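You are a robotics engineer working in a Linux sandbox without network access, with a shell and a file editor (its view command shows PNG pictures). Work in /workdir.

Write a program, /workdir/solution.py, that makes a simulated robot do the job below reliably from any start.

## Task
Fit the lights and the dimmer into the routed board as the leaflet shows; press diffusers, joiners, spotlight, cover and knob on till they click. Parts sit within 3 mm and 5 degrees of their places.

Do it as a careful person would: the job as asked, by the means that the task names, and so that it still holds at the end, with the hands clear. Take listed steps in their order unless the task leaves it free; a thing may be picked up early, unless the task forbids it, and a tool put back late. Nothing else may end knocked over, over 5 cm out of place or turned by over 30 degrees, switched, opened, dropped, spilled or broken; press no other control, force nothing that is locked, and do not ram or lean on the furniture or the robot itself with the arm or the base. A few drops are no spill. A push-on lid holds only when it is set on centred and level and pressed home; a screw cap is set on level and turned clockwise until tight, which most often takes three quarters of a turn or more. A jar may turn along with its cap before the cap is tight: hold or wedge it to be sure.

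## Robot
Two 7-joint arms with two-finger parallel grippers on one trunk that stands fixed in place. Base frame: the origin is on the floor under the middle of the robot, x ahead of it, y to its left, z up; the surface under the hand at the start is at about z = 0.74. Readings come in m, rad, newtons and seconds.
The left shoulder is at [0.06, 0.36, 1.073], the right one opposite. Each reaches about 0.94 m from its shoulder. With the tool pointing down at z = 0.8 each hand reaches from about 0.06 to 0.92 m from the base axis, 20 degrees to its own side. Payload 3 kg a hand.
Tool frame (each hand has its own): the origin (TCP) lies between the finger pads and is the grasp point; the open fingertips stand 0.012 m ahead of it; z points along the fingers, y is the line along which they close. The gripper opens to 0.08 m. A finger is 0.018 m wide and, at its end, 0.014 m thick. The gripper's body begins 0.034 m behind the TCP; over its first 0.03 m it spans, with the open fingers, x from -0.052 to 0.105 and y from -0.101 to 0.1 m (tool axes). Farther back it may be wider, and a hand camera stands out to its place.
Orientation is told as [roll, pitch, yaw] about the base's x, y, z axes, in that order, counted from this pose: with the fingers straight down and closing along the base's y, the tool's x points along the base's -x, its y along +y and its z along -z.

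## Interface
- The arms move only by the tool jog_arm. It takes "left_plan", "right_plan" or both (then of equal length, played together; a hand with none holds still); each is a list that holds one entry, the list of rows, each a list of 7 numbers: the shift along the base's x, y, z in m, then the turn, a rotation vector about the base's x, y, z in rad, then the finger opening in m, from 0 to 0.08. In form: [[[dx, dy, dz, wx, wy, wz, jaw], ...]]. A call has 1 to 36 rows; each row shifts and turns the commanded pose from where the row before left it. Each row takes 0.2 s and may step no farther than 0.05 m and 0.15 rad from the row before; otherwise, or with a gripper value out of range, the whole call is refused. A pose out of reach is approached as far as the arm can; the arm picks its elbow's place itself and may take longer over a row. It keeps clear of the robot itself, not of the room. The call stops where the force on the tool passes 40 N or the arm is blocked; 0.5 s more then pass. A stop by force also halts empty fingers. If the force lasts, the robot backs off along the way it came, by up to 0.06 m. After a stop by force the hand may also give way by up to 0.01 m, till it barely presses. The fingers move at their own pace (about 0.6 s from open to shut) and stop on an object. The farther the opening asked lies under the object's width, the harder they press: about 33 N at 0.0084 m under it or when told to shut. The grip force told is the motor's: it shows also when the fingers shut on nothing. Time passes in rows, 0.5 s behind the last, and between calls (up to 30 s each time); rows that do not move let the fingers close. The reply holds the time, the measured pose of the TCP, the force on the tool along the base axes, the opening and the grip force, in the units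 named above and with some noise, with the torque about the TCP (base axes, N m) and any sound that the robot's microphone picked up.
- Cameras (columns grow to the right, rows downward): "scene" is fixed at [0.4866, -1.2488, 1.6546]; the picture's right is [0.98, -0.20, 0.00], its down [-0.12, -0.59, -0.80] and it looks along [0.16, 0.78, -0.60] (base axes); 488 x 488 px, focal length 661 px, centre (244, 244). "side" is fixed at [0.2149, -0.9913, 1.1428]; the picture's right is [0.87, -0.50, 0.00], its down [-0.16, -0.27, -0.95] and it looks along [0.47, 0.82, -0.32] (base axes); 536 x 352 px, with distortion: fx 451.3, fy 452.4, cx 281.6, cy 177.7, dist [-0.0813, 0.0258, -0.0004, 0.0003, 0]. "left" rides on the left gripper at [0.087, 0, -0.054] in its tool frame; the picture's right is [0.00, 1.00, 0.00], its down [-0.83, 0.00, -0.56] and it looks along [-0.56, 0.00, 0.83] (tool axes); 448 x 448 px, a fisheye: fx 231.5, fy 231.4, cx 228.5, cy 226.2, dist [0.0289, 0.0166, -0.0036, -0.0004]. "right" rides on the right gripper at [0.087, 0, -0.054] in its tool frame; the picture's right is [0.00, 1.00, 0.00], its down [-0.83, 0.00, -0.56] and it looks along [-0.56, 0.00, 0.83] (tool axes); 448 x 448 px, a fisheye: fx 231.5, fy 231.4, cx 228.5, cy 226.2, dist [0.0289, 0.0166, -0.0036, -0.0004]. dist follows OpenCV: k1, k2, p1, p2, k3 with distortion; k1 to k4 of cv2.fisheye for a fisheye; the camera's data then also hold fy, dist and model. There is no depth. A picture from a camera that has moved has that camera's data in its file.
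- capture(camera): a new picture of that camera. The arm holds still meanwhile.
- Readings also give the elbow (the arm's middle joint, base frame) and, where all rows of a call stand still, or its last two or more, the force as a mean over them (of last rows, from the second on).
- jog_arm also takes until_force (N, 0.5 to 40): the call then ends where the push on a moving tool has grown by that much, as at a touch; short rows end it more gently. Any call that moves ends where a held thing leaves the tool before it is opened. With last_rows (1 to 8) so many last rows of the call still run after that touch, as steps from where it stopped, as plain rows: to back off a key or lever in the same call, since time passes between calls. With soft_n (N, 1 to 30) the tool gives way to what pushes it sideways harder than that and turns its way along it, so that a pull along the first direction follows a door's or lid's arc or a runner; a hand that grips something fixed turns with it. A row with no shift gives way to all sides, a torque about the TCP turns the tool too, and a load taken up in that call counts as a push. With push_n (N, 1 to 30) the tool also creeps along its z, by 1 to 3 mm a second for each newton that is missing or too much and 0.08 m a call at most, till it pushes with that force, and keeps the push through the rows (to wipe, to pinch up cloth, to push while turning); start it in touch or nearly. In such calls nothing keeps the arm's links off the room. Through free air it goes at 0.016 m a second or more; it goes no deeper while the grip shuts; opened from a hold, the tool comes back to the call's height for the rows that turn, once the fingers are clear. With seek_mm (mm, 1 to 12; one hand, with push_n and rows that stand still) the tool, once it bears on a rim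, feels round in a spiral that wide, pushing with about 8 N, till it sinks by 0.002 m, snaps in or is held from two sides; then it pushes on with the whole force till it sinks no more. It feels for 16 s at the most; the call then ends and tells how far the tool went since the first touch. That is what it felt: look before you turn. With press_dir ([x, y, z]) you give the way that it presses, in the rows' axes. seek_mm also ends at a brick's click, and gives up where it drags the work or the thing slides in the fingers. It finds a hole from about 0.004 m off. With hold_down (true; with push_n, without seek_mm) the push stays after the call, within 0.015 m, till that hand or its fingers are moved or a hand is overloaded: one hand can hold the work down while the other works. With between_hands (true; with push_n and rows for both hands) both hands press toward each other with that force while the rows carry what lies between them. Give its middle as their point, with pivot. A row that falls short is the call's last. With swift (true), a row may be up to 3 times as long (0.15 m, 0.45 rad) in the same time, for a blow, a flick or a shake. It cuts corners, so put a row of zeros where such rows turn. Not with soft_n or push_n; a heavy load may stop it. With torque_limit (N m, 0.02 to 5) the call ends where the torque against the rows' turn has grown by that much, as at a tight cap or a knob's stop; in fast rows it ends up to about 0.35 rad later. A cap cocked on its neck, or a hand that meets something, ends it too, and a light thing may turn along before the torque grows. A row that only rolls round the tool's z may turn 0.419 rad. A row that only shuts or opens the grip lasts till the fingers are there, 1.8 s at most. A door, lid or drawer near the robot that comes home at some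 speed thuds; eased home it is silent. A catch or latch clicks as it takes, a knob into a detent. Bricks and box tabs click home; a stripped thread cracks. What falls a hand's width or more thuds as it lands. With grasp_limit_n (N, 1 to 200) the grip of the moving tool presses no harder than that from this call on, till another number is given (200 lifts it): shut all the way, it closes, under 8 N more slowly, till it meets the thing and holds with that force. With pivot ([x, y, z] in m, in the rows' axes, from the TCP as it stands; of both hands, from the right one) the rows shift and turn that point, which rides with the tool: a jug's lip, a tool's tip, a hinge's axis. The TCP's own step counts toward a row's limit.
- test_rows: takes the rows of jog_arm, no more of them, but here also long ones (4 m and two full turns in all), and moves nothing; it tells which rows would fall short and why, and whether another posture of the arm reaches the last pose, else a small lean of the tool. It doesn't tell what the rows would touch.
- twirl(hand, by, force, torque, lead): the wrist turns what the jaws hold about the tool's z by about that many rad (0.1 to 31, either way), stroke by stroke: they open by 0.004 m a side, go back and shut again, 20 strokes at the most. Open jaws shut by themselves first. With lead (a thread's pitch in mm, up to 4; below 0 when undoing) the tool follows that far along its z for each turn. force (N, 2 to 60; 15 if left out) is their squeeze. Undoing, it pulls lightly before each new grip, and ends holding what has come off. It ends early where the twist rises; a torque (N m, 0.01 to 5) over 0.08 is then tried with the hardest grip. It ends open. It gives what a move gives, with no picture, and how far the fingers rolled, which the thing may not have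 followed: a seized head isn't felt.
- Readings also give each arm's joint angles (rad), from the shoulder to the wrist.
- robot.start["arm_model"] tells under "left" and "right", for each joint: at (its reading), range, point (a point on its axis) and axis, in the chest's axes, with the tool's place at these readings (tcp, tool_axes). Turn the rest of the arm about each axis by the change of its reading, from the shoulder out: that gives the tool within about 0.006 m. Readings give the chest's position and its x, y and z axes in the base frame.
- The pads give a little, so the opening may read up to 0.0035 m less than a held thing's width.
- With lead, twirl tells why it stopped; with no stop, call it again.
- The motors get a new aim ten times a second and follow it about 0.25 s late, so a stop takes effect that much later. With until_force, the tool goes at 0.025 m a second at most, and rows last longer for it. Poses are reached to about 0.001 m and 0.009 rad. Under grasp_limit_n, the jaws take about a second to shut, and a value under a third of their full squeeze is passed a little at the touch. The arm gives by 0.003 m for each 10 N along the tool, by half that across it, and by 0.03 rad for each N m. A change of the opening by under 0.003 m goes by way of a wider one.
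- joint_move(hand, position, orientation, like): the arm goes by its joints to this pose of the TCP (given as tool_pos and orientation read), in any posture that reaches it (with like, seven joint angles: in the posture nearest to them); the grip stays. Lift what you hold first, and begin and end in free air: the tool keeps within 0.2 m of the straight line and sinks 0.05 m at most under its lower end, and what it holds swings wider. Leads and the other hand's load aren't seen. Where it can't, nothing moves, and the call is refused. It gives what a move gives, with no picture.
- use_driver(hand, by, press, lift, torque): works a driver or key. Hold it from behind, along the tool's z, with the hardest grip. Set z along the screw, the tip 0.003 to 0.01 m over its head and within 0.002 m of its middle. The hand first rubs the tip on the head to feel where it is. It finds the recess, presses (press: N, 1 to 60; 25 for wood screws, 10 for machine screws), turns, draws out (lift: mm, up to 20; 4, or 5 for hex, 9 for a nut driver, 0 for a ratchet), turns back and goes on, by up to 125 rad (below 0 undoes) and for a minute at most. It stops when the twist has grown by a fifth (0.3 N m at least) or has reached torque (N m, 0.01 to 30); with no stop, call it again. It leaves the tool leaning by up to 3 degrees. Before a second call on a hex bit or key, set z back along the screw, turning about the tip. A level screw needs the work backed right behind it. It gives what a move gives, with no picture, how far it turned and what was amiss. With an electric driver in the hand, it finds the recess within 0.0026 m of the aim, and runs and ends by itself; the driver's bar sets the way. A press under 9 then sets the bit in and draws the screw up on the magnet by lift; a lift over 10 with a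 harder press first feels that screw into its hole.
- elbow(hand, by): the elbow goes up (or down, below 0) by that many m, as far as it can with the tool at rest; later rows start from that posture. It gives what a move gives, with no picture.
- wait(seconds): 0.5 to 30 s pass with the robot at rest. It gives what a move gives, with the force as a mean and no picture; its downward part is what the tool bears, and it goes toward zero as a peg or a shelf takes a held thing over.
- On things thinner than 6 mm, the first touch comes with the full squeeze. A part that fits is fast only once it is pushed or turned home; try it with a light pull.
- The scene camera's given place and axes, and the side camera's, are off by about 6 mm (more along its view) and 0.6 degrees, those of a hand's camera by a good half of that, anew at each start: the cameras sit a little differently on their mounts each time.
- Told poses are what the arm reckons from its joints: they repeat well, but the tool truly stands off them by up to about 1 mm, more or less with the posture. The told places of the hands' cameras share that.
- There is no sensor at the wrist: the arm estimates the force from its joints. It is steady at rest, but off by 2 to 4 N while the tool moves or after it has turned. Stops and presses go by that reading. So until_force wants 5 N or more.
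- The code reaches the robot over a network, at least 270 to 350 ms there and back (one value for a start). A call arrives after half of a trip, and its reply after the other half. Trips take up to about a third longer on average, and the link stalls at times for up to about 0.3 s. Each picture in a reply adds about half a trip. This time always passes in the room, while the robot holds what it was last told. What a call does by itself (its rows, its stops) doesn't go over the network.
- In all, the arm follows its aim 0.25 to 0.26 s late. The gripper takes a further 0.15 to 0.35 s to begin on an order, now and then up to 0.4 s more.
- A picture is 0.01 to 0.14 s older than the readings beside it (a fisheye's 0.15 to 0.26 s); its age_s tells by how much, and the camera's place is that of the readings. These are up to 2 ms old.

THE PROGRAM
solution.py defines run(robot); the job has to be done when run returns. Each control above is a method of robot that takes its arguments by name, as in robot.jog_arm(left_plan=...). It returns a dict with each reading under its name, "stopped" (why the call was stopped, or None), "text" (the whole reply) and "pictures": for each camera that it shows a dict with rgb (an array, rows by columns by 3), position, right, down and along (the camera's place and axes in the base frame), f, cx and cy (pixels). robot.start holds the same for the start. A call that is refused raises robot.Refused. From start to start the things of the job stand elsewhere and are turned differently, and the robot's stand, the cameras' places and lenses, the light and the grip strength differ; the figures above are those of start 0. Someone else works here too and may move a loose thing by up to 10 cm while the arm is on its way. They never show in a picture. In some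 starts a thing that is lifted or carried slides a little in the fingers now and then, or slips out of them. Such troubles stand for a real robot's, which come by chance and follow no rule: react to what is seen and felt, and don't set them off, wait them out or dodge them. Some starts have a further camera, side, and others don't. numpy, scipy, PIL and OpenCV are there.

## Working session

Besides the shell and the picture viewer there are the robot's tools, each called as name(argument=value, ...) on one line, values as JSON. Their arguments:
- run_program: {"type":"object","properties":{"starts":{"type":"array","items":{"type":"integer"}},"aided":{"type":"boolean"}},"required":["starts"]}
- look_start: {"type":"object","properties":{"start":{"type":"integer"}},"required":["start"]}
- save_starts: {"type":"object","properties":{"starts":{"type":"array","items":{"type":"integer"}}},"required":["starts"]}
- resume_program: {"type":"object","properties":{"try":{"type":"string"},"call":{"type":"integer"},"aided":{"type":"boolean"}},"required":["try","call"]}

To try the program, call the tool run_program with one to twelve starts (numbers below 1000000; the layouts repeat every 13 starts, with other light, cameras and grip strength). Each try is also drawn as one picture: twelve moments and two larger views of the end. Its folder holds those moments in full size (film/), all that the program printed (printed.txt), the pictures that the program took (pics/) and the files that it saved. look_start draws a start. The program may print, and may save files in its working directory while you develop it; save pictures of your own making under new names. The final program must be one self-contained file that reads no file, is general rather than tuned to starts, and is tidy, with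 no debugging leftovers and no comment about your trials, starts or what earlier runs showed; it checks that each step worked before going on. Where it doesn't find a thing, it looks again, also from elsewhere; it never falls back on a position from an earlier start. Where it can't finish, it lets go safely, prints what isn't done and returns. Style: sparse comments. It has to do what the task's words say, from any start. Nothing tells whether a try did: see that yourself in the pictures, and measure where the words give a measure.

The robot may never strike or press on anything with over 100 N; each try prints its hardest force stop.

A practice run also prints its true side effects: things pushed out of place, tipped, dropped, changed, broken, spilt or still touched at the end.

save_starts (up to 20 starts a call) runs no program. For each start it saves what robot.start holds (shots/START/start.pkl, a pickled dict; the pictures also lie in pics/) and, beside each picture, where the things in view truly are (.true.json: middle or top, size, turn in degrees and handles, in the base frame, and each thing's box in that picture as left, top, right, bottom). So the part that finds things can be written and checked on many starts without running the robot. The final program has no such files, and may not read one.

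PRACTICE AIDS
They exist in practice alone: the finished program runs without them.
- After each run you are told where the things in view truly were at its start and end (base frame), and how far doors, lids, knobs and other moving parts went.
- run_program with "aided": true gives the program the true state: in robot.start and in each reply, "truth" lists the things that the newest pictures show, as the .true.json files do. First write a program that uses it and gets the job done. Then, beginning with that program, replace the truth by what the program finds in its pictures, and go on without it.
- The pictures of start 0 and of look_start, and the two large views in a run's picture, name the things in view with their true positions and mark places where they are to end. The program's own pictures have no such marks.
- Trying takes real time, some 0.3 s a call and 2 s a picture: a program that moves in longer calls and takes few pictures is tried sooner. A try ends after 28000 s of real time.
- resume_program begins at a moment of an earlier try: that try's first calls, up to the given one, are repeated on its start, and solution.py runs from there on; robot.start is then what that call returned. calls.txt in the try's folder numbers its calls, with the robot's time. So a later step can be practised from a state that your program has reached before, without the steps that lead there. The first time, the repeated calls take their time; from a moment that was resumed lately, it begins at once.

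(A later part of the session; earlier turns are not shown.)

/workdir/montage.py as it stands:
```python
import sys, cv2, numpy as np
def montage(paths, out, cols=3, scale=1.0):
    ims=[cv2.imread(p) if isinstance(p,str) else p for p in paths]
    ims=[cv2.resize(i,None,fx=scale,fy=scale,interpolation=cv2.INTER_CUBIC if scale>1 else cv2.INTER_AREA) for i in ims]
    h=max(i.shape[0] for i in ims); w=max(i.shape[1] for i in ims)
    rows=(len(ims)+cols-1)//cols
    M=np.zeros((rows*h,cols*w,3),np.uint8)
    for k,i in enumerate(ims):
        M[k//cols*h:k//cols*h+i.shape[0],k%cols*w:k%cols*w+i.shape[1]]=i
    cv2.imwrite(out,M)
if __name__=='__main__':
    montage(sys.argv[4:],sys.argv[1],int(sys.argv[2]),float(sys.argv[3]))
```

```bash
cd /workdir; ls; wc -l src/*; cat src/a_geom.py
```

```text
ba.pkl
ba.py
crops.py
dev.py
exp.py
fing.py
hand.py
he.py
lay.py
lib.py
lib0.py
montage.py
pics
runs
shots
solution.py
src
start0
sv.py
sv2.py
sv3.py
t1.py
t2.py
t3.py
t4.py
t5.py
t6.py
v
  184 src/a_geom.py
  200 src/b_vision.py
  276 src/c_find.py
  660 total
"""Assembles the light panel: light bars, diffusers, joiners, spotlight, dimmer module, cover and knob."""
import itertools
from dataclasses import dataclass, field

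import cv2
import numpy as np
from numpy.linalg import inv, norm
from scipy.optimize import least_squares
from scipy.spatial.transform import Rotation

MM = 0.001
DEG = np.pi / 180
TABLE = 0.740
UP = np.array([0.0, 0.0, 1.0])
RANDOM = np.random.default_rng(0)


# ---------------------------------------------------------------- frames

def frame(position=(0, 0, 0), rotation=np.eye(3)):
    pose = np.eye(4)
    pose[:3, :3], pose[:3, 3] = rotation, position
    return pose


def turn(vector):
    return Rotation.from_rotvec(vector).as_matrix()


def rotvec(rotation):
    return Rotation.from_matrix(rotation).as_rotvec()


def flat(x, y, z, yaw=0.0):
    c, s = np.cos(yaw), np.sin(yaw)
    return np.array([[c, -s, 0, x], [s, c, 0, y], [0, 0, 1, z], [0, 0, 0, 1]])


def shifted(pose, by):
    return frame(pose[:3, 3] + by, pose[:3, :3])


def apply(pose, points):
    return np.asarray(points, float) @ pose[:3, :3].T + pose[:3, 3]


def yaw_of(pose):
    return np.arctan2(pose[1, 0], pose[0, 0])


def tilt_of(pose):
    return np.arccos(np.clip(pose[2, 2], -1, 1))


def wrap(angle, period=2 * np.pi):
    return (angle + period / 2) % period - period / 2


def unit(vector):
    return vector / (norm(vector, axis=-1, keepdims=True) + 1e-12)


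def corners(*spans):
    return np.array(list(itertools.product(*spans)), float)


# ---------------------------------------------------------------- shapes (given in mm)

ANY, DARK, WARM, GOLD = (0, 0, 0), (-0.58, -0.58, -0.58), (0.8, 0.55, 0), (0.6, 0.2, -0.8)


def edge_rows(points, tangents, normals, tint, weight):
    """Edge samples: point, tangent, outward normal, colour of the inside against the outside, weight."""
    rows = np.empty((len(points), 13))
    rows[:, :3], rows[:, 3:6], rows[:, 6:9] = np.multiply(points, MM), tangents, normals
    rows[:, 9:12], rows[:, 12] = tint, weight
    return rows


def loop(size, z, tint=ANY, at=(0, 0), weight=1.0):
    """A level circle (size is its diameter) or rectangle (size is a pair)."""
    if np.isscalar(size):
        angles = np.linspace(0, 2 * np.pi, int(np.clip(size, 8, 44)), endpoint=False)
        normals = np.c_[np.cos(angles), np.sin(angles), 0 * angles]
        points = normals * size / 2
    else:
        points, normals = [], []
        for axis, sign in itertools.product((0, 1), (-1, 1)):
            half = max(size[1 - axis] / 2 - 2, 0)
            for along in np.linspace(-half, half, int(np.clip(half * 0.8, 1, 12 + half / 5))):
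                normals.append(np.eye(3)[axis] * sign)
                points.append(normals[-1] * size[axis] / 2 + np.eye(3)[1 - axis] * along)
    return edge_rows(np.add(points, [*at, z]), np.cross(UP, normals), normals, tint, weight)


@dataclass
class Prism:
    size: object
    bottom: float
    top: float

    def __post_init__(self):
        self.round = np.isscalar(self.size)
        if self.round:
            angles = np.arange(16) * np.pi / 8
            sides, reach = np.c_[np.cos(angles), np.sin(angles), 0 * angles], [self.size * 0.48] * 16
            outline = sides[:, :2] * self.size * 0.505
        else:
            sides, reach = np.r_[np.eye(3)[:2], -np.eye(3)[:2]], np.tile(self.size, 2) / 2
            outline = corners((-0.5, 0.5), (-0.5, 0.5)) * self.size
        self.planes = np.r_[sides, [UP, -UP]], (np.r_[reach, self.top, -self.bottom] - 0.5) * MM
        self.hull = np.array([[*p, z] for p in outline for z in (self.bottom, self.top)]) * MM

    def uprights(self, eye):
        """The vertical edges, or a cylinder's outline as seen from the eye."""
        if self.round:
            half = np.arccos(min(1, self.size / 2 * MM / (norm(eye[:2]) + 1e-9)))
            angles = np.arctan2(eye[1], eye[0]) + np.array([-half, half])
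            feet = np.c_[np.cos(angles), np.sin(angles)] * self.size / 2
        else:
            feet = corners((-0.5, 0.5), (-0.5, 0.5)) * self.size
        points = np.array([[*p, z] for p in feet for z in np.arange(self.bottom + 1.8, self.top - 1, 3)])
        return edge_rows(points, UP, unit(points * [1, 1, 0]), ANY, 0.7)

    def hides(self, points, eye):
        normals, offsets = self.planes
        room, slope = offsets - points @ normals.T, (eye - points) @ normals.T
        crossing = room / np.where(abs(slope) < 1e-9, 1e-9, slope)
        enter = np.where(slope < 0, crossing, 0).max(1)
        return enter.clip(0) < np.where(slope >= 0, crossing, 1).min(1)


class Shape:
    """Origin in the middle of the underside; the first solid is the one that is gripped."""

    def __init__(self, solids, loops, sunk=(np.zeros((0, 13)),)):
        self.solids, self.loops, self.sunk, self.body = solids, np.vstack(loops), np.vstack(sunk), solids[0]
        self.round = self.body.round
        self.length, self.width = np.broadcast_to(self.body.size, 2) * MM
        self.height = self.body.top * MM
        self.middle = UP * self.height / 2
        self.hull = np.vstack([s.hull for s in solids])
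        self.period = 0 if self.round else np.pi / 2 if self.length == self.width else np.pi

    def edges(self, eye):
        rows = np.vstack([self.loops] + [s.uprights(eye) for s in self.solids])
        ray = eye - self.sunk[:, :3]
        return np.r_[rows[~np.any([s.hides(rows[:, :3], eye) for s in self.solids], axis=0)],
                     self.sunk[ray[:, 2] > np.maximum(abs(ray[:, 1]), abs(ray[:, 0]) * 0.55)]]


def led_places(length):
    count = int((length - 8) / 12.5)
    return (np.arange(count) - (count - 1) / 2) * 12.5


def light_bar(length):
    leds = [loop((4, 3.2), 12, GOLD, (x, 0)) for x in led_places(length)]
    return Shape([Prism((length, 18), 0, 16)],
                 [loop((length, 18), 16), loop((length - 5.4, 12.6), 16, DARK, weight=0.4),
                  loop((length, 18), 0, weight=0.3)], leds)


def diffuser(length):
    return Shape([Prism((length, 18), 6, 14.5), Prism((length, 13), 13, 17), Prism((length - 6, 11.4), 0, 6.5)],
                 [loop((length, 18), 14.5), loop((length, 13), 17, weight=0.7), loop((length, 18), 6)])


JOINER = Shape([Prism(30, 0, 22)], [loop(30, 21), loop(30, 1), loop(11.5, 22.2, GOLD, weight=2)])
SPOTLIGHT = Shape([Prism(54, 10, 22), Prism(48, 0, 10.5)],
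                  [loop(52.5, 21.8), loop(53.6, 10, weight=0.4), loop(47.5, 0.3, weight=0.3)])
MODULE = Shape([Prism((44, 44), 0, 20), Prism(6, 20, 38)],
               [loop((43.4, 43.4), 19.7), loop((43.8, 43.8), 0.8), loop(6, 38, weight=0.5)]
               + [loop(5.6, 20.3, GOLD, at) for at in corners((-15, 15), (-15, 15))])
COVER = Shape([Prism((53, 53), 0, 15)], [loop((53, 53), 15), loop((53, 53), 0.3), loop(13.4, 15)])
KNOB = Shape([Prism(28, 0, 18)], [loop(26.2, 18), loop(28, 0.8)])
LENGTHS = {"long": 210, "medium": 102, "short": 66}
CHANNELS = {"long": (0, 70, 0), "medium": (125, 0, 90), "short": (-125, 18, 90)}
JOINER_PLACES = [(-125, 70, 0), (125, 70, 0), (125, -70, 0)]
SPOT_PLACE, DIMMER_PLACE = (0, -30, 0), (-125, -56, 0)
POCKETS = [((211.6, 19.6), CHANNELS["long"]), ((19.6, 103.6), CHANNELS["medium"]), ((19.6, 67.6), CHANNELS["short"]),
           (49.6, SPOT_PLACE), ((45.6, 45.6), DIMMER_PLACE)] + [(31.6, at) for at in JOINER_PLACES]
BOARD = Shape([Prism((340, 220), 0, 24)],
              [loop((340, 220), 24, WARM)] + [loop(size, 24, DARK, at[:2]) for size, at in POCKETS])
```

```bash
cd /workdir; cat src/b_vision.py
```

```text
# ---------------------------------------------------------------- pictures

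def finger_boxes(gap):
    """Corner points of the pads and finger links in the tool frame."""
    half = gap / 2 / MM
    pad = corners((-9, 9), (half, half + 13.5), (-7, 12))
    link = np.r_[corners((-9, 9), (half + 5, half + 13.5), (-7,)), corners((-11, 11), (half + 6, half + 26), (-34, -22))]
    return [box * [MM, side * MM, MM] for side in (-1, 1) for box in (pad, link)]


def camera_frame(picture):
    axes = np.array([picture["right"], picture["down"], picture["along"]], float).T
    return frame(picture["position"], turn(rotvec(axes)))


class Mount:
    """Where a hand camera sits on its tool: as told, and as calibrated."""

    def __init__(self, told):
        self.told, self.true, self.slack = told, told, 14


class View:
    def __init__(self, picture, mount, gap):
        self.rgb = np.asarray(picture["rgb"], np.float32)[:, :, :3]
        self.light = (self.rgb / 255) ** 2.2
        self.focal = np.array([picture["f"], picture.get("fy", picture["f"])])
        self.centre = np.array([picture["cx"], picture["cy"]]) - 0.5
        self.dist = np.asarray(picture["dist"], float)
        self.mount, self.gap = mount, gap
        self.tool = camera_frame(picture) @ inv(mount.told)
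        self.masks = {}

    @property
    def camera(self):
        return self.tool @ self.mount.true

    def project(self, points):
        camera = self.camera
        q = (points - camera[:3, 3]) @ camera[:3, :3]
        radius = np.hypot(q[..., 0], q[..., 1]) + 1e-12
        angle = np.arctan2(radius, q[..., 2])
        square, k = np.minimum(angle, 1.4) ** 2, self.dist
        bent = angle * (1 + square * (k[0] + square * (k[1] + square * (k[2] + square * k[3]))))
        return q[..., :2] * (bent / radius)[..., None] * self.focal + self.centre

    def sample(self, image, pixels):
        pixels = pixels.astype(np.float32)
        return cv2.remap(image, pixels[..., 0], pixels[..., 1], cv2.INTER_LINEAR)

    def blot(self, mask, points, margin):
        """Blanks the picture of a convex body. Straight edges bend in a fisheye, so long bodies go by slices."""
        first, second = np.triu_indices(len(points), 1) if len(points) <= 12 else ([0], [0])
        share = np.linspace(0, 1, 13)[:, None, None]
        dense = np.r_[points, (points[first] * share + points[second] * (1 - share)).reshape(-1, 3)]
        along = dense[:, np.ptp(dense, axis=0).argmax()]
        cuts = np.linspace(along.min(), along.max(), 2 + int(np.ptp(along) / 0.06))
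        pixels = self.project(dense).clip(-2000, 2000).round().astype(np.int32)
        for low, high in zip(cuts, cuts[1:]):
            outline = cv2.convexHull(pixels[(along > low - 0.012) & (along < high + 0.012)])
            cv2.fillConvexPoly(mask, outline, 0)
            cv2.polylines(mask, [outline], True, 0, 2 * margin + 1)

    @property
    def open(self):
        """Mask of the pixels that the hand itself doesn't cover."""
        slack = self.mount.slack
        if slack not in self.masks:
            mask = self.masks[slack] = np.zeros(self.rgb.shape[:2], np.uint8)
            cv2.circle(mask, tuple(self.centre.astype(int).tolist()), int(self.focal[0] * 1.13), 1, -1)
            mask[:3], mask[:, :3], mask[:, -3:] = 0, 0, 0
            lip = self.project(apply(self.tool, corners((0.017,), np.linspace(-0.11, 0.11, 15), (-0.032,))))
            below = np.r_[lip, [[2000, lip[-1, 1]], [2000, 2000], [-2000, 2000], [-2000, lip[0, 1]]]]
            cv2.fillPoly(mask, [(below - [0, slack]).astype(np.int32)], 0)
            for box in finger_boxes(self.gap):
                self.blot(mask, apply(self.tool, box), slack)
        return self.masks[slack]

    def clear(self, bodies=()):
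        mask = self.open.copy()
        for points in bodies:
            self.blot(mask, points, 3)
        return mask


# ---------------------------------------------------------------- fitting a shape to its edges

STEP = 0.5


@dataclass
class Fit:
    pose: np.ndarray
    support: float = 0.0
    seen: float = 0.0
    error: np.ndarray = field(default_factory=lambda: np.full(6, np.inf))


def edge_profiles(view, mask, shape, pose, axes, reach):
    """For each edge sample in sight: the contrast along its normal, its Jacobian and its weight."""
    rows = shape.edges(apply(inv(pose), view.camera[:3, 3]))
    points = apply(pose, rows[:, :3])
    pixels = view.project(points)
    keep = view.sample(mask, pixels[None])[0] > 0
    total = rows[:, 12].sum()
    rows, points, pixels = rows[keep], points[keep], pixels[keep]
    offsets = np.arange(-reach - 1, reach + 1.01, STEP)
    if not len(rows):
        return np.zeros((0, len(offsets) - 4)), np.zeros((0, 6)), np.zeros(0), total
    slopes = np.stack([view.project(points + 1e-5 * axis) - pixels for axis in axes[:3, :3].T], 1) / 1e-5
    to_axes = pose[:3, :3].T @ axes[:3, :3]
    tangent = unit(np.einsum("ni,nij->nj", rows[:, 3:6] @ to_axes, slopes))
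    normal = tangent[:, ::-1] * [-1, 1]
    normal *= np.where(np.einsum("ni,nij,nj->n", rows[:, 6:9] @ to_axes, slopes, normal) < 0, -1, 1)[:, None]
    line = pixels[:, None] + offsets[:, None] * normal[:, None]
    colour = sum(view.sample(view.light, line + side * tangent[:, None]) for side in (-1, 0, 1)) / 3
    colour *= 116 / (colour.mean((1, 2), keepdims=True) + 0.004) ** 0.55
    fall = (colour[:, :-4] + colour[:, 1:-3] - colour[:, 3:-1] - colour[:, 4:]) / 3
    tint = rows[:, None, 9:12]
    contrast = np.where(tint.any(2), (fall * tint).sum(2).clip(0), norm(fall, axis=2))
    contrast *= view.sample(mask, line[:, 2:-2]) > 0
    push = np.einsum("nij,nj->ni", slopes, normal)
    return contrast, np.c_[push, np.cross(apply(inv(axes), points), push)], rows[:, 12], total


def best_offset(contrast, jacobian, weight, state, spread):
    """Random search for the small motion that puts most samples on strong edges."""
    strength = cv2.GaussianBlur(np.pad(contrast / (contrast + 18), ((0, 0), (1, 1))), (5, 1), 1.2)
    middle, rows = strength.shape[1] // 2, np.arange(len(weight))
    trials = np.r_[np.zeros((1, 6)), RANDOM.normal(size=(1200, 6)) * spread]
    for shrink in (0.35, 0.12, 0.05, 0):
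        columns = (trials @ jacobian.T / STEP + middle).round().astype(int).clip(0, 2 * middle)
        score = strength[rows, columns] @ weight / weight.sum() - 0.002 * (((state + trials) / spread) ** 2).sum(1)
        best = trials[np.argsort(-score)[:16]]
        trials = np.r_[best, np.repeat(best, 25, 0) + RANDOM.normal(size=(400, 6)) * spread * shrink]
    return best[0]


def nearest_peaks(contrast, within):
    offsets = (np.arange(contrast.shape[1]) - contrast.shape[1] // 2) * STEP
    peaks = np.zeros_like(contrast)
    inner = contrast[:, 1:-1]
    peaks[:, 1:-1] = inner * ((inner >= contrast[:, :-2]) & (inner > contrast[:, 2:]))
    column = (peaks * np.exp(-0.5 * (offsets / within) ** 2)).argmax(1).clip(1, len(offsets) - 2)
    rows = np.arange(len(column))
    before, top, after = (contrast[rows, column + k] for k in (-1, 0, 1))
    fine = ((before - after) / np.minimum(before - 2 * top + after, -1e-6) / 2).clip(-1, 1)
    return offsets[column] + fine * STEP, peaks[rows, column]


def fit_shape(shape, pose, views, spread, bodies=(), axes=None, search=(12, 6)):
    """Moves the pose until the shape's edges lie on the pictures'. spread: prior per axis, in mm and degrees."""
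    spread = np.multiply(spread, [MM] * 3 + [DEG] * 3)
    axes = frame(apply(pose, shape.middle), (pose if axes is None else axes)[:3, :3])
    local, state = inv(axes) @ pose, np.zeros(6)
    masks = [view.clear(bodies) for view in views]
    for stage, reach in enumerate([*search, 3, 3, 3]):
        moved = axes @ frame(state[:3], turn(state[3:]))
        parts = [edge_profiles(v, m, shape, moved @ local, moved, reach) for v, m in zip(views, masks)]
        contrast, jacobian, weight = (np.concatenate([p[k] for p in parts]) for k in range(3))
        if len(weight) < 10:
            return Fit(pose)
        if stage < len(search):
            state = state + best_offset(contrast, jacobian, weight, state, spread)
            continue
        offset, peak = nearest_peaks(contrast, 1.5)
        trust, change = weight * peak ** 2 / (peak ** 2 + 6 ** 2), np.zeros(6)
        for width in (1.2, 0.8, 0.5, 0.5):
            robust = trust / (1 + ((offset - jacobian @ change) / width) ** 2)
            information = (jacobian.T * robust) @ jacobian + np.diag(spread ** -2.0)
            change = np.linalg.solve(information, jacobian.T @ (robust * offset) - state / spread ** 2)
        state = state + change
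    agree = trust * np.exp(-0.5 * ((offset - jacobian @ change) / 0.8) ** 2)
    return Fit(axes @ frame(state[:3], turn(state[3:])) @ local, agree.sum() / weight.sum(),
               max(p[2].sum() / p[3] for p in parts), np.sqrt(np.diag(inv(information))) / ([MM] * 3 + [DEG] * 3))


def calibrate(mount, views, board):
    """Finds the camera's true place on the tool, and the board, from views of the board."""
    marks = corners((-0.12, 0.12), (-0.07, 0.07), (BOARD.height,))
    for spread, search in (((7, 7, 5, 0.6, 0.6, 1.5), (20, 8)), ((1.5, 1.5, 1.5, 0.5, 0.5, 0.5), (4,))):
        fits = [(v, fit_shape(BOARD, board, [v], spread, search=search)) for v in views]
        sights = [(v.tool, apply(inv(v.camera) @ f.pose, marks)) for v, f in fits if f.support > 0.5 and f.seen > 0.3]
        if len(sights) < 3:
            return None

        def unpack(x):
            return (mount.told @ frame(x[:3] * MM, turn(x[3:6] * DEG)),
                    flat(board[0, 3] + x[6] * MM, board[1, 3] + x[7] * MM, TABLE + x[8] * MM, yaw_of(board) + x[9] * DEG))

        def residuals(x):
            camera, pose = unpack(x)
            misses = [(apply(tool @ camera, seen) - apply(pose, marks)).ravel() / (0.6 * MM) for tool, seen in sights]
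            return np.concatenate(misses + [x[:3] / 5, x[3:6] / 0.5, [x[8] / 0.3]])

        mount.true, board = unpack(least_squares(residuals, np.zeros(10), loss="soft_l1").x)
        mount.slack = 3
    return board
```

```bash
cd /workdir; cat src/c_find.py; cat lib.py; cat t5.py
```

```text
# ---------------------------------------------------------------- finding things on the table

class Grid:
    """A top-down raster: rows run along x, columns along y."""

    def __init__(self, low, high, cell):
        self.low, self.cell = np.array(low, float), cell
        self.size = tuple(np.ceil((np.array(high) - low) / cell).astype(int))

    def points(self):
        return np.stack(np.indices(self.size), -1) * self.cell + self.low

    def index(self, points):
        index = ((points[..., :2] - self.low) / self.cell).round().astype(int)
        return index[..., 0].clip(0, self.size[0] - 1), index[..., 1].clip(0, self.size[1] - 1)

    def footprint(self, points, margin=0.0):
        mask = np.zeros(self.size, np.uint8)
        outline = cv2.convexHull(((points[:, 1::-1] - self.low[::-1]) / self.cell * 16).round().astype(np.int32))
        cv2.fillConvexPoly(mask, outline, 1, shift=4)
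        if margin:
            cv2.polylines(mask, [outline], True, 1, max(1, round(2 * margin / self.cell)), shift=4)
        return mask > 0


def ramp(value, start, end):
    return np.clip((value - start) / (end - start), 0, 1)


def pocket_outline(size, at):
    return Prism(size, 23, 24).hull + [at[0] * MM, at[1] * MM, 0]


def from_above(view, points, bodies=()):
    """The picture resampled at the given points, and how well each of them is seen."""
    pixels = view.project(points)
    ray = view.camera[:3, 3] - points
    distance = norm(ray, axis=-1)
    quality = (ray[..., 2].clip(0) / distance) ** 3 / np.maximum(distance, 0.2) ** 2 * 0.04
    smooth = cv2.GaussianBlur(view.rgb, (0, 0), 0.7)
    return view.sample(smooth, pixels) + 4, quality * (view.sample(view.clear(bodies), pixels) > 0)


def table_colour(colour, weight):
    """The commonest near-neutral colour."""
    samples = np.log(colour[weight > 0.05][::7])
    if len(samples) < 50:
        return np.full(3, 140.0)
    hue = samples - samples.mean(1, keepdims=True)
    for width, centre in ((0.16, np.zeros(3)), (0.08, None), (0.05, None)):
        centre = np.median(hue[near], 0) if centre is None else centre
        near = norm(hue - centre, axis=1) < max(width, np.percentile(norm(hue - centre, axis=1), 5))
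    return np.exp(np.median(samples[near], 0))


def colour_maps(views, grid, board=None, bodies=()):
    """How white, black, green, gold, red, wooden and bare each cell looks, merged over the views."""
    on_board = pockets = np.zeros(grid.size, bool)
    if board is not None:
        on_board = grid.footprint(apply(board, BOARD.hull))
        pockets = np.any([grid.footprint(apply(board, pocket_outline(*p)), 0.003) for p in POCKETS], 0)
    height = TABLE + np.where(on_board, 0.036, 0.017 if board is not None else BOARD.height)
    points, total, maps = np.dstack([grid.points(), height]), 1e-9, {}
    for view in views:
        colour, weight = from_above(view, points, bodies)
        colour = np.log(colour / table_colour(colour, weight * ~on_board))
        ground = np.zeros_like(colour)
        for region in (on_board, ~on_board):
            known = region & ~pockets & (weight > 0)
            if known.sum() > 50:
                filled = np.where(known[..., None], colour, np.median(colour[known], 0))
                coded = (filled * 60 + 160).clip(0, 255).astype(np.uint8)
                ground[region] = (cv2.medianBlur(coded, int(0.055 / grid.cell) * 2 + 1)[region] - 160.0) / 60
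        (r, g, b), lift = colour.transpose(2, 0, 1), colour - ground
        neutral = ramp(np.ptp(colour, axis=2), 0.42, 0.25)
        scores = {
            "white": neutral * ramp(np.where(on_board, lift[..., 2] * 1.2, lift[..., 0]), 0.08, 0.26),
            "black": ramp(np.ptp(colour, axis=2), 0.6, 0.35) * ramp(lift.mean(2), -0.22, -0.5) * ~pockets,
            "green": ramp(g - np.maximum(r, b), 0.08, 0.22),
            "gold": ramp(g - b - 0.25 * on_board, 0.12, 0.35) * ramp(r - g, 0.5, 0.35) * ramp(r - g, -0.05, 0.05),
            "red": ramp(r - np.maximum(g, b), 0.55, 0.8),
            "wood": ramp(g - b, 0.08, 0.18) * ramp(r - g, 0.24, 0.16) * ramp(r, -0.1, 0.1),
            "bare": ramp(np.ptp(colour, axis=2), 0.16, 0.09) * ramp(abs(lift.mean(2) + 0.1), 0.42, 0.26),
        }
        total = total + weight
        for name, score in scores.items():
            maps[name] = maps.get(name, 0) + score * weight
    maps = {name: (score / (total + 0.004)).astype(np.float32) for name, score in maps.items()}
    return maps | {"seen": total, "open": np.ones(grid.size, np.float32)}


def stencil(shape, yaw, cell):
    """Matched filter: the footprint counts for, a band round it against."""
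    half = int(np.hypot(shape.length, shape.width) / 2 / cell) + 7
    x, y = np.abs(((np.stack(np.indices((2 * half + 1,) * 2), -1) - half) * cell @ flat(0, 0, 0, yaw)[:2, :2])
                  .transpose(2, 0, 1))
    if shape.round:
        past = [np.hypot(x, y) - shape.width / 2]
        outside = past[0]
    else:
        past = [x - shape.length / 2, y - shape.width / 2]
        outside = np.maximum(*past)
    inside = ramp(outside, cell / 2, -cell / 2)
    bands = [(outside < 0.01) & (own > 0.003) & (other < 0 if own is not other else True)
             for own, other in zip(past, past[::-1])]
    return (inside / inside.sum() - sum(band / band.sum() for band in bands) * 0.7).astype(np.float32)


def board_stencil(yaw, cell):
    grid = Grid((-0.22, -0.22), (0.22 + cell / 2,) * 2, cell)
    pose = flat(0, 0, 0, yaw)
    holes = np.any([grid.footprint(apply(pose, pocket_outline(*p))) for p in POCKETS], 0)
    wood = grid.footprint(apply(pose, BOARD.hull))
    band = grid.footprint(apply(pose, BOARD.hull), 0.015) & ~wood
    wood &= ~holes
    return (wood / wood.sum() - 0.6 * holes / holes.sum() - 0.4 * band / band.sum()).astype(np.float32)


def matches(score, grid, stencils, count, least):
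    """The best places and headings for a set of (yaw, stencil) in a score map."""
    best, heading = np.full(grid.size, -1, np.float32), np.zeros(grid.size)
    for yaw, kernel in stencils:
        response = cv2.filter2D(score, -1, kernel, borderType=cv2.BORDER_CONSTANT)
        heading[response > best] = yaw
        best = np.maximum(best, response)
    found = []
    while len(found) < count and best.max() > least:
        row, column = np.unravel_index(best.argmax(), grid.size)
        found.append((best[row, column], *(grid.low + np.array([row, column]) * grid.cell), heading[row, column]))
        cv2.circle(best, (int(column), int(row)), int(0.02 / grid.cell), -1, -1)
    return found


def find_board(views):
    grid = Grid((0.4, -0.6), (1.2, 0.6), 0.005)
    stencils = [(yaw, board_stencil(yaw, grid.cell)) for yaw in np.arange(0, 360, 4) * DEG]
    for _, x, y, yaw in matches(colour_maps(views, grid)["wood"], grid, stencils, 1, 0.3):
        fits = [fit_shape(BOARD, flat(x, y, TABLE, yaw), [v], (7, 7, 4, 0.5, 0.5, 2), search=(20, 10)) for v in views]
        fit = max(fits, key=lambda f: f.support * f.seen)
        if fit.support > 0.5:
            return flat(*fit.pose[:2, 3], TABLE, yaw_of(fit.pose))
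    return None


def find_leaflet(maps, grid, board):
    """The foot of the leaflet, which stands behind the board; its x axis points to the back."""
    paper = np.clip(maps["white"] + maps["wood"], 0, 1) * ~grid.footprint(apply(board, BOARD.hull), 0.004)
    offsets = (np.stack(np.indices((241, 241)), -1) - 120) * grid.cell
    stencils = []
    for yaw in np.arange(-40, 41, 2) * DEG:
        back, side = (offsets @ flat(0, 0, 0, yaw)[:2, :2]).transpose(2, 0, 1)
        sheet, front = (abs(side) < 0.21) & (abs(back - 0.01) < 0.01), (abs(side) < 0.21) & (abs(back + 0.01) < 0.01)
        stencils.append((yaw, (sheet / sheet.sum() - front / front.sum()).astype(np.float32)))
    for _, x, y, yaw in matches(paper.astype(np.float32), grid, stencils, 8, 0.35):
        if x > board[0, 3] + 0.08:
            return flat(x - 0.008, y, TABLE, yaw)
    return None


@dataclass(eq=False)
class Part:
    name: str
    shape: Shape
    colours: tuple
    seat: np.ndarray
    depth: float
    clicks: bool = True
    base: object = None
    pose: object = None
    seated: bool = False

    @property
    def hull(self):
        return apply(self.pose, self.shape.hull)

    @property
    def centre(self):
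        return apply(self.pose, self.shape.middle)


def make_parts():
    """All parts in the leaflet's order. seat: place on the board; depth: how far a part sinks into what guides it."""
    def seat(place, z):
        return flat(place[0] * MM, place[1] * MM, z * MM, place[2] * DEG)

    bars = [Part(f"{k} light bar", light_bar(n), ("white",), seat(CHANNELS[k], 14), 0.010, False) for k, n in LENGTHS.items()]
    covers = [Part(f"{k} diffuser", diffuser(n), ("white",), seat(CHANNELS[k], 24), 0.006, base=bar)
              for (k, n), bar in zip(LENGTHS.items(), bars)]
    joiners = [Part("joiner", JOINER, ("black", "gold"), seat(place, 14), 0.010) for place in JOINER_PLACES]
    spotlight = Part("spotlight", SPOTLIGHT, ("white",), seat(SPOT_PLACE, 14), 0.010)
    module = Part("dimmer module", MODULE, ("green",), seat(DIMMER_PLACE, 14), 0.010, False)
    cover = Part("dimmer cover", COVER, ("black",), seat(DIMMER_PLACE, 24), 0.010, base=module)
    knob = Part("dimmer knob", KNOB, ("gold",), seat(DIMMER_PLACE, 40), 0.012, base=module)
    return bars + covers + joiners + [spotlight, module, cover, knob]


def best_views(views, hull, count):
    def merit(view):
        ray = view.camera[:3, 3] - hull.mean(0)
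        inside = view.sample(view.open, view.project(hull)[None]).mean()
        return inside ** 3 * unit(ray)[2] ** 2 / max(norm(ray), 0.15) ** 2

    ranked = sorted(((merit(v), k) for k, v in enumerate(views)), reverse=True)
    return [views[k] for score, k in ranked[:count] if score > 0.25 * ranked[0][0]]


def led_contrast(shape, pose, views, bodies=()):
    """How much yellower a strip is at the places of a light bar's LEDs than between them."""
    x = led_places(shape.length / MM)
    points = apply(pose, np.stack([np.c_[x + shift, 0 * x, 0 * x + 12] for shift in (0, -6.25, 6.25)]) * MM)
    best = 0.0
    for view in views:
        pixels = view.project(points)
        colour, seen = np.log(view.sample(view.rgb, pixels) + 10), view.sample(view.clear(bodies), pixels).all(0)
        yellow = colour[..., 0] - colour[..., 2]
        if seen.sum() >= 2:
            best = max(best, np.median((yellow[0] - yellow[1:].max(0))[seen]))
    return best


def likeness(part, pose, views, bodies=()):
    """Tells light bars from diffusers, which have the same outline."""
    if part.shape.period != np.pi:
        return 1.0
    lit = ramp(led_contrast(part.shape, pose, views, bodies), 0.01, 0.05)
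    return 1 - 0.7 * (lit if part.clicks else 1 - lit)


def rest_height(board, point):
    """Height of what lies under a point: the board or the table."""
    inside = (abs(apply(inv(board), point)[:2]) < [BOARD.length / 2, BOARD.width / 2]).all()
    return TABLE + BOARD.height * inside


def standing(shape, doubt):
    """Prior spread for a part that stands flat, with its place known to about doubt mm."""
    return doubt, doubt, 0.4, 0.1, 0.1, 0.06 * doubt / shape.length if shape.period else 0.01


def sightings(part, views, maps, grid, board, bodies=()):
    """Places where the part seems to stand upright, as (quality, pose)."""
    shape, found = part.shape, []
    yaws = np.arange(0, shape.period, 0.007 / shape.length) if shape.period else [0.0]
    score = np.clip(sum(maps[name] for name in part.colours), 0, 1) * maps["open"]
    for match, x, y, yaw in matches(score, grid, [(a, stencil(shape, a, grid.cell)) for a in yaws], 6, 0.1):
        pose = flat(x, y, rest_height(board, (x, y, 0)), yaw)
        near = best_views(views, apply(pose, shape.hull), 2)
        fit = fit_shape(shape, pose, near, standing(shape, 3), bodies) if near else Fit(pose)
        if fit.seen > 0.4:
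            found.append((fit.support * min(1, 0.4 + match) * likeness(part, fit.pose, near, bodies), fit.pose))
    return found


def disc(radius, grid):
    return cv2.getStructuringElement(cv2.MORPH_ELLIPSE, (2 * round(radius / grid.cell) + 1,) * 2)


def table_top(maps, grid, board):
    """The cells that belong to the table, with what lies on it."""
    known = (maps["bare"] > 0.5) | grid.footprint(apply(board, BOARD.hull), 0.01)
    known = cv2.morphologyEx(known.astype(np.uint8), cv2.MORPH_OPEN, disc(0.008, grid))
    known = cv2.morphologyEx(known, cv2.MORPH_CLOSE, disc(0.06, grid))
    labels = cv2.connectedComponents(cv2.morphologyEx(known, cv2.MORPH_OPEN, disc(0.03, grid)))[1]
    return labels == labels[grid.index(board[:3, 3])]


def find_parts(parts, views, maps, grid, board, bodies=()):
    """Gives a pose to each of the parts that is seen; large ones first, so that they explain their cells."""
    for part in sorted(parts, key=lambda p: (-p.shape.length, p.clicks)):
        quality, pose = max(sightings(part, views, maps, grid, board, bodies), key=lambda s: s[0], default=(0, None))
        print(part.name, round(quality, 2), end="; ")  # DEV
        if quality > 0.36:
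            part.pose = pose
            maps["open"][grid.footprint(part.hull, 0.004)] = 0
import glob,pickle,time
exec(''.join(open(f).read() for f in sorted(glob.glob('/workdir/src/*.py'))))
np.set_printoptions(suppress=True,precision=2,linewidth=200)
from montage import montage
NOM=frame([0.087,0,-0.054],np.array([[0,1,0],[-0.8267,0,-0.5627],[-0.5627,0,0.8267]]).T); NOM[:3,:3]=turn(rotvec(NOM[:3,:3]))
def tpose(t): return flat(t['centre'][0],t['centre'][1],t['foot_top_z'][0],t['yaw']*DEG)
def alltruth(S):
    T={}
    for c in S:
        for t in c['truth'] or []: T.setdefault((t['name'],round(t['centre'][0],2),round(t['centre'][1],2)) if 'joiner' in t['name'] else t['name'],t)
    return list(T.values())
def shape_of(n):
    for k,l in LENGTHS.items():
        if n==k+' light bar': return light_bar(l)
        if n==k+' diffuser': return diffuser(l)
    return {'round joiner':JOINER,'round spotlight':SPOTLIGHT,'dimmer module':MODULE,'dimmer cover':COVER,'dimmer knob':KNOB,'routed board':BOARD}.get(n)
def overlay(v,shape,pose,k=3,size=None,bodies=()):
    rows=shape.edges(apply(inv(pose),v.camera[:3,3])); p=v.project(apply(pose,rows[:,:3])); m=v.clear(bodies)
    im=v.rgb[:,:,::-1].copy(); im[m==0]*=0.8
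    im=cv2.resize(im.astype(np.uint8),None,fx=k,fy=k,interpolation=cv2.INTER_CUBIC)
    for q in p: cv2.circle(im,tuple(((q+.5)*k-.5).round().astype(int).tolist()),1,(0,0,255),-1)
    if size:
        c=((v.project(apply(pose,shape.middle))+.5)*k).clip(0,448*k)
        im=cv2.getRectSubPix(im,(size,size),(float(c[0]),float(c[1])))
    return im
def survey(s):
    S=pickle.load(open(glob.glob(f'/workdir/runs/00[89]_start{s}/shots.pkl')[0],'rb'))
    M={h:Mount(NOM) for h in('left','right')}
    V={h:[View(c,M[h],c['gap']) for c in S if c['hand']==h] for h in M}
    return S,M,V,alltruth(S)
from lib import *
ims=[]
for s in range(13,26):
    S,M,V,T=survey(s); b=tpose([t for t in T if 'board' in t['name']][0]); t0=time.time()
    for h in M: B=calibrate(M[h],V[h][1:],b)
    vs=V['left'][1:]+V['right'][1:]
    g=Grid((0.45,-0.75),(1.1,0.65),0.002); m=colour_maps(vs,g,B)
    lf=find_leaflet(m,g,B); top=table_top(m,g,B)
    m['open']*=cv2.dilate(top.astype(np.uint8),disc(0.02,g))*~g.footprint(apply(B,BOARD.hull),0.004)*~g.footprint(apply(lf,corners((0,.2),(-.21,.21),(0,))),0.004)*(1-cv2.dilate((m['red']>.5).astype(np.uint8),disc(0.01,g)))
    ims.append((np.dstack([m['open']*120,m['bare']*200,top*120])[::-1,::-1]).astype(np.uint8))
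    P=make_parts(); find_parts(P,vs,m,g,B); out=[]
    for p in P:
        ts=[t for t in T if t['name'].endswith(p.name)]
        out.append(-1 if p.pose is None else round(min(norm(p.pose[:2,3]-t['centre'][:2]) for t in ts)*1e3))
    print('\n',s,out,'%.1fs'%(time.time()-t0))
montage(ims[:12],'v/sv.png',4,0.6)
```

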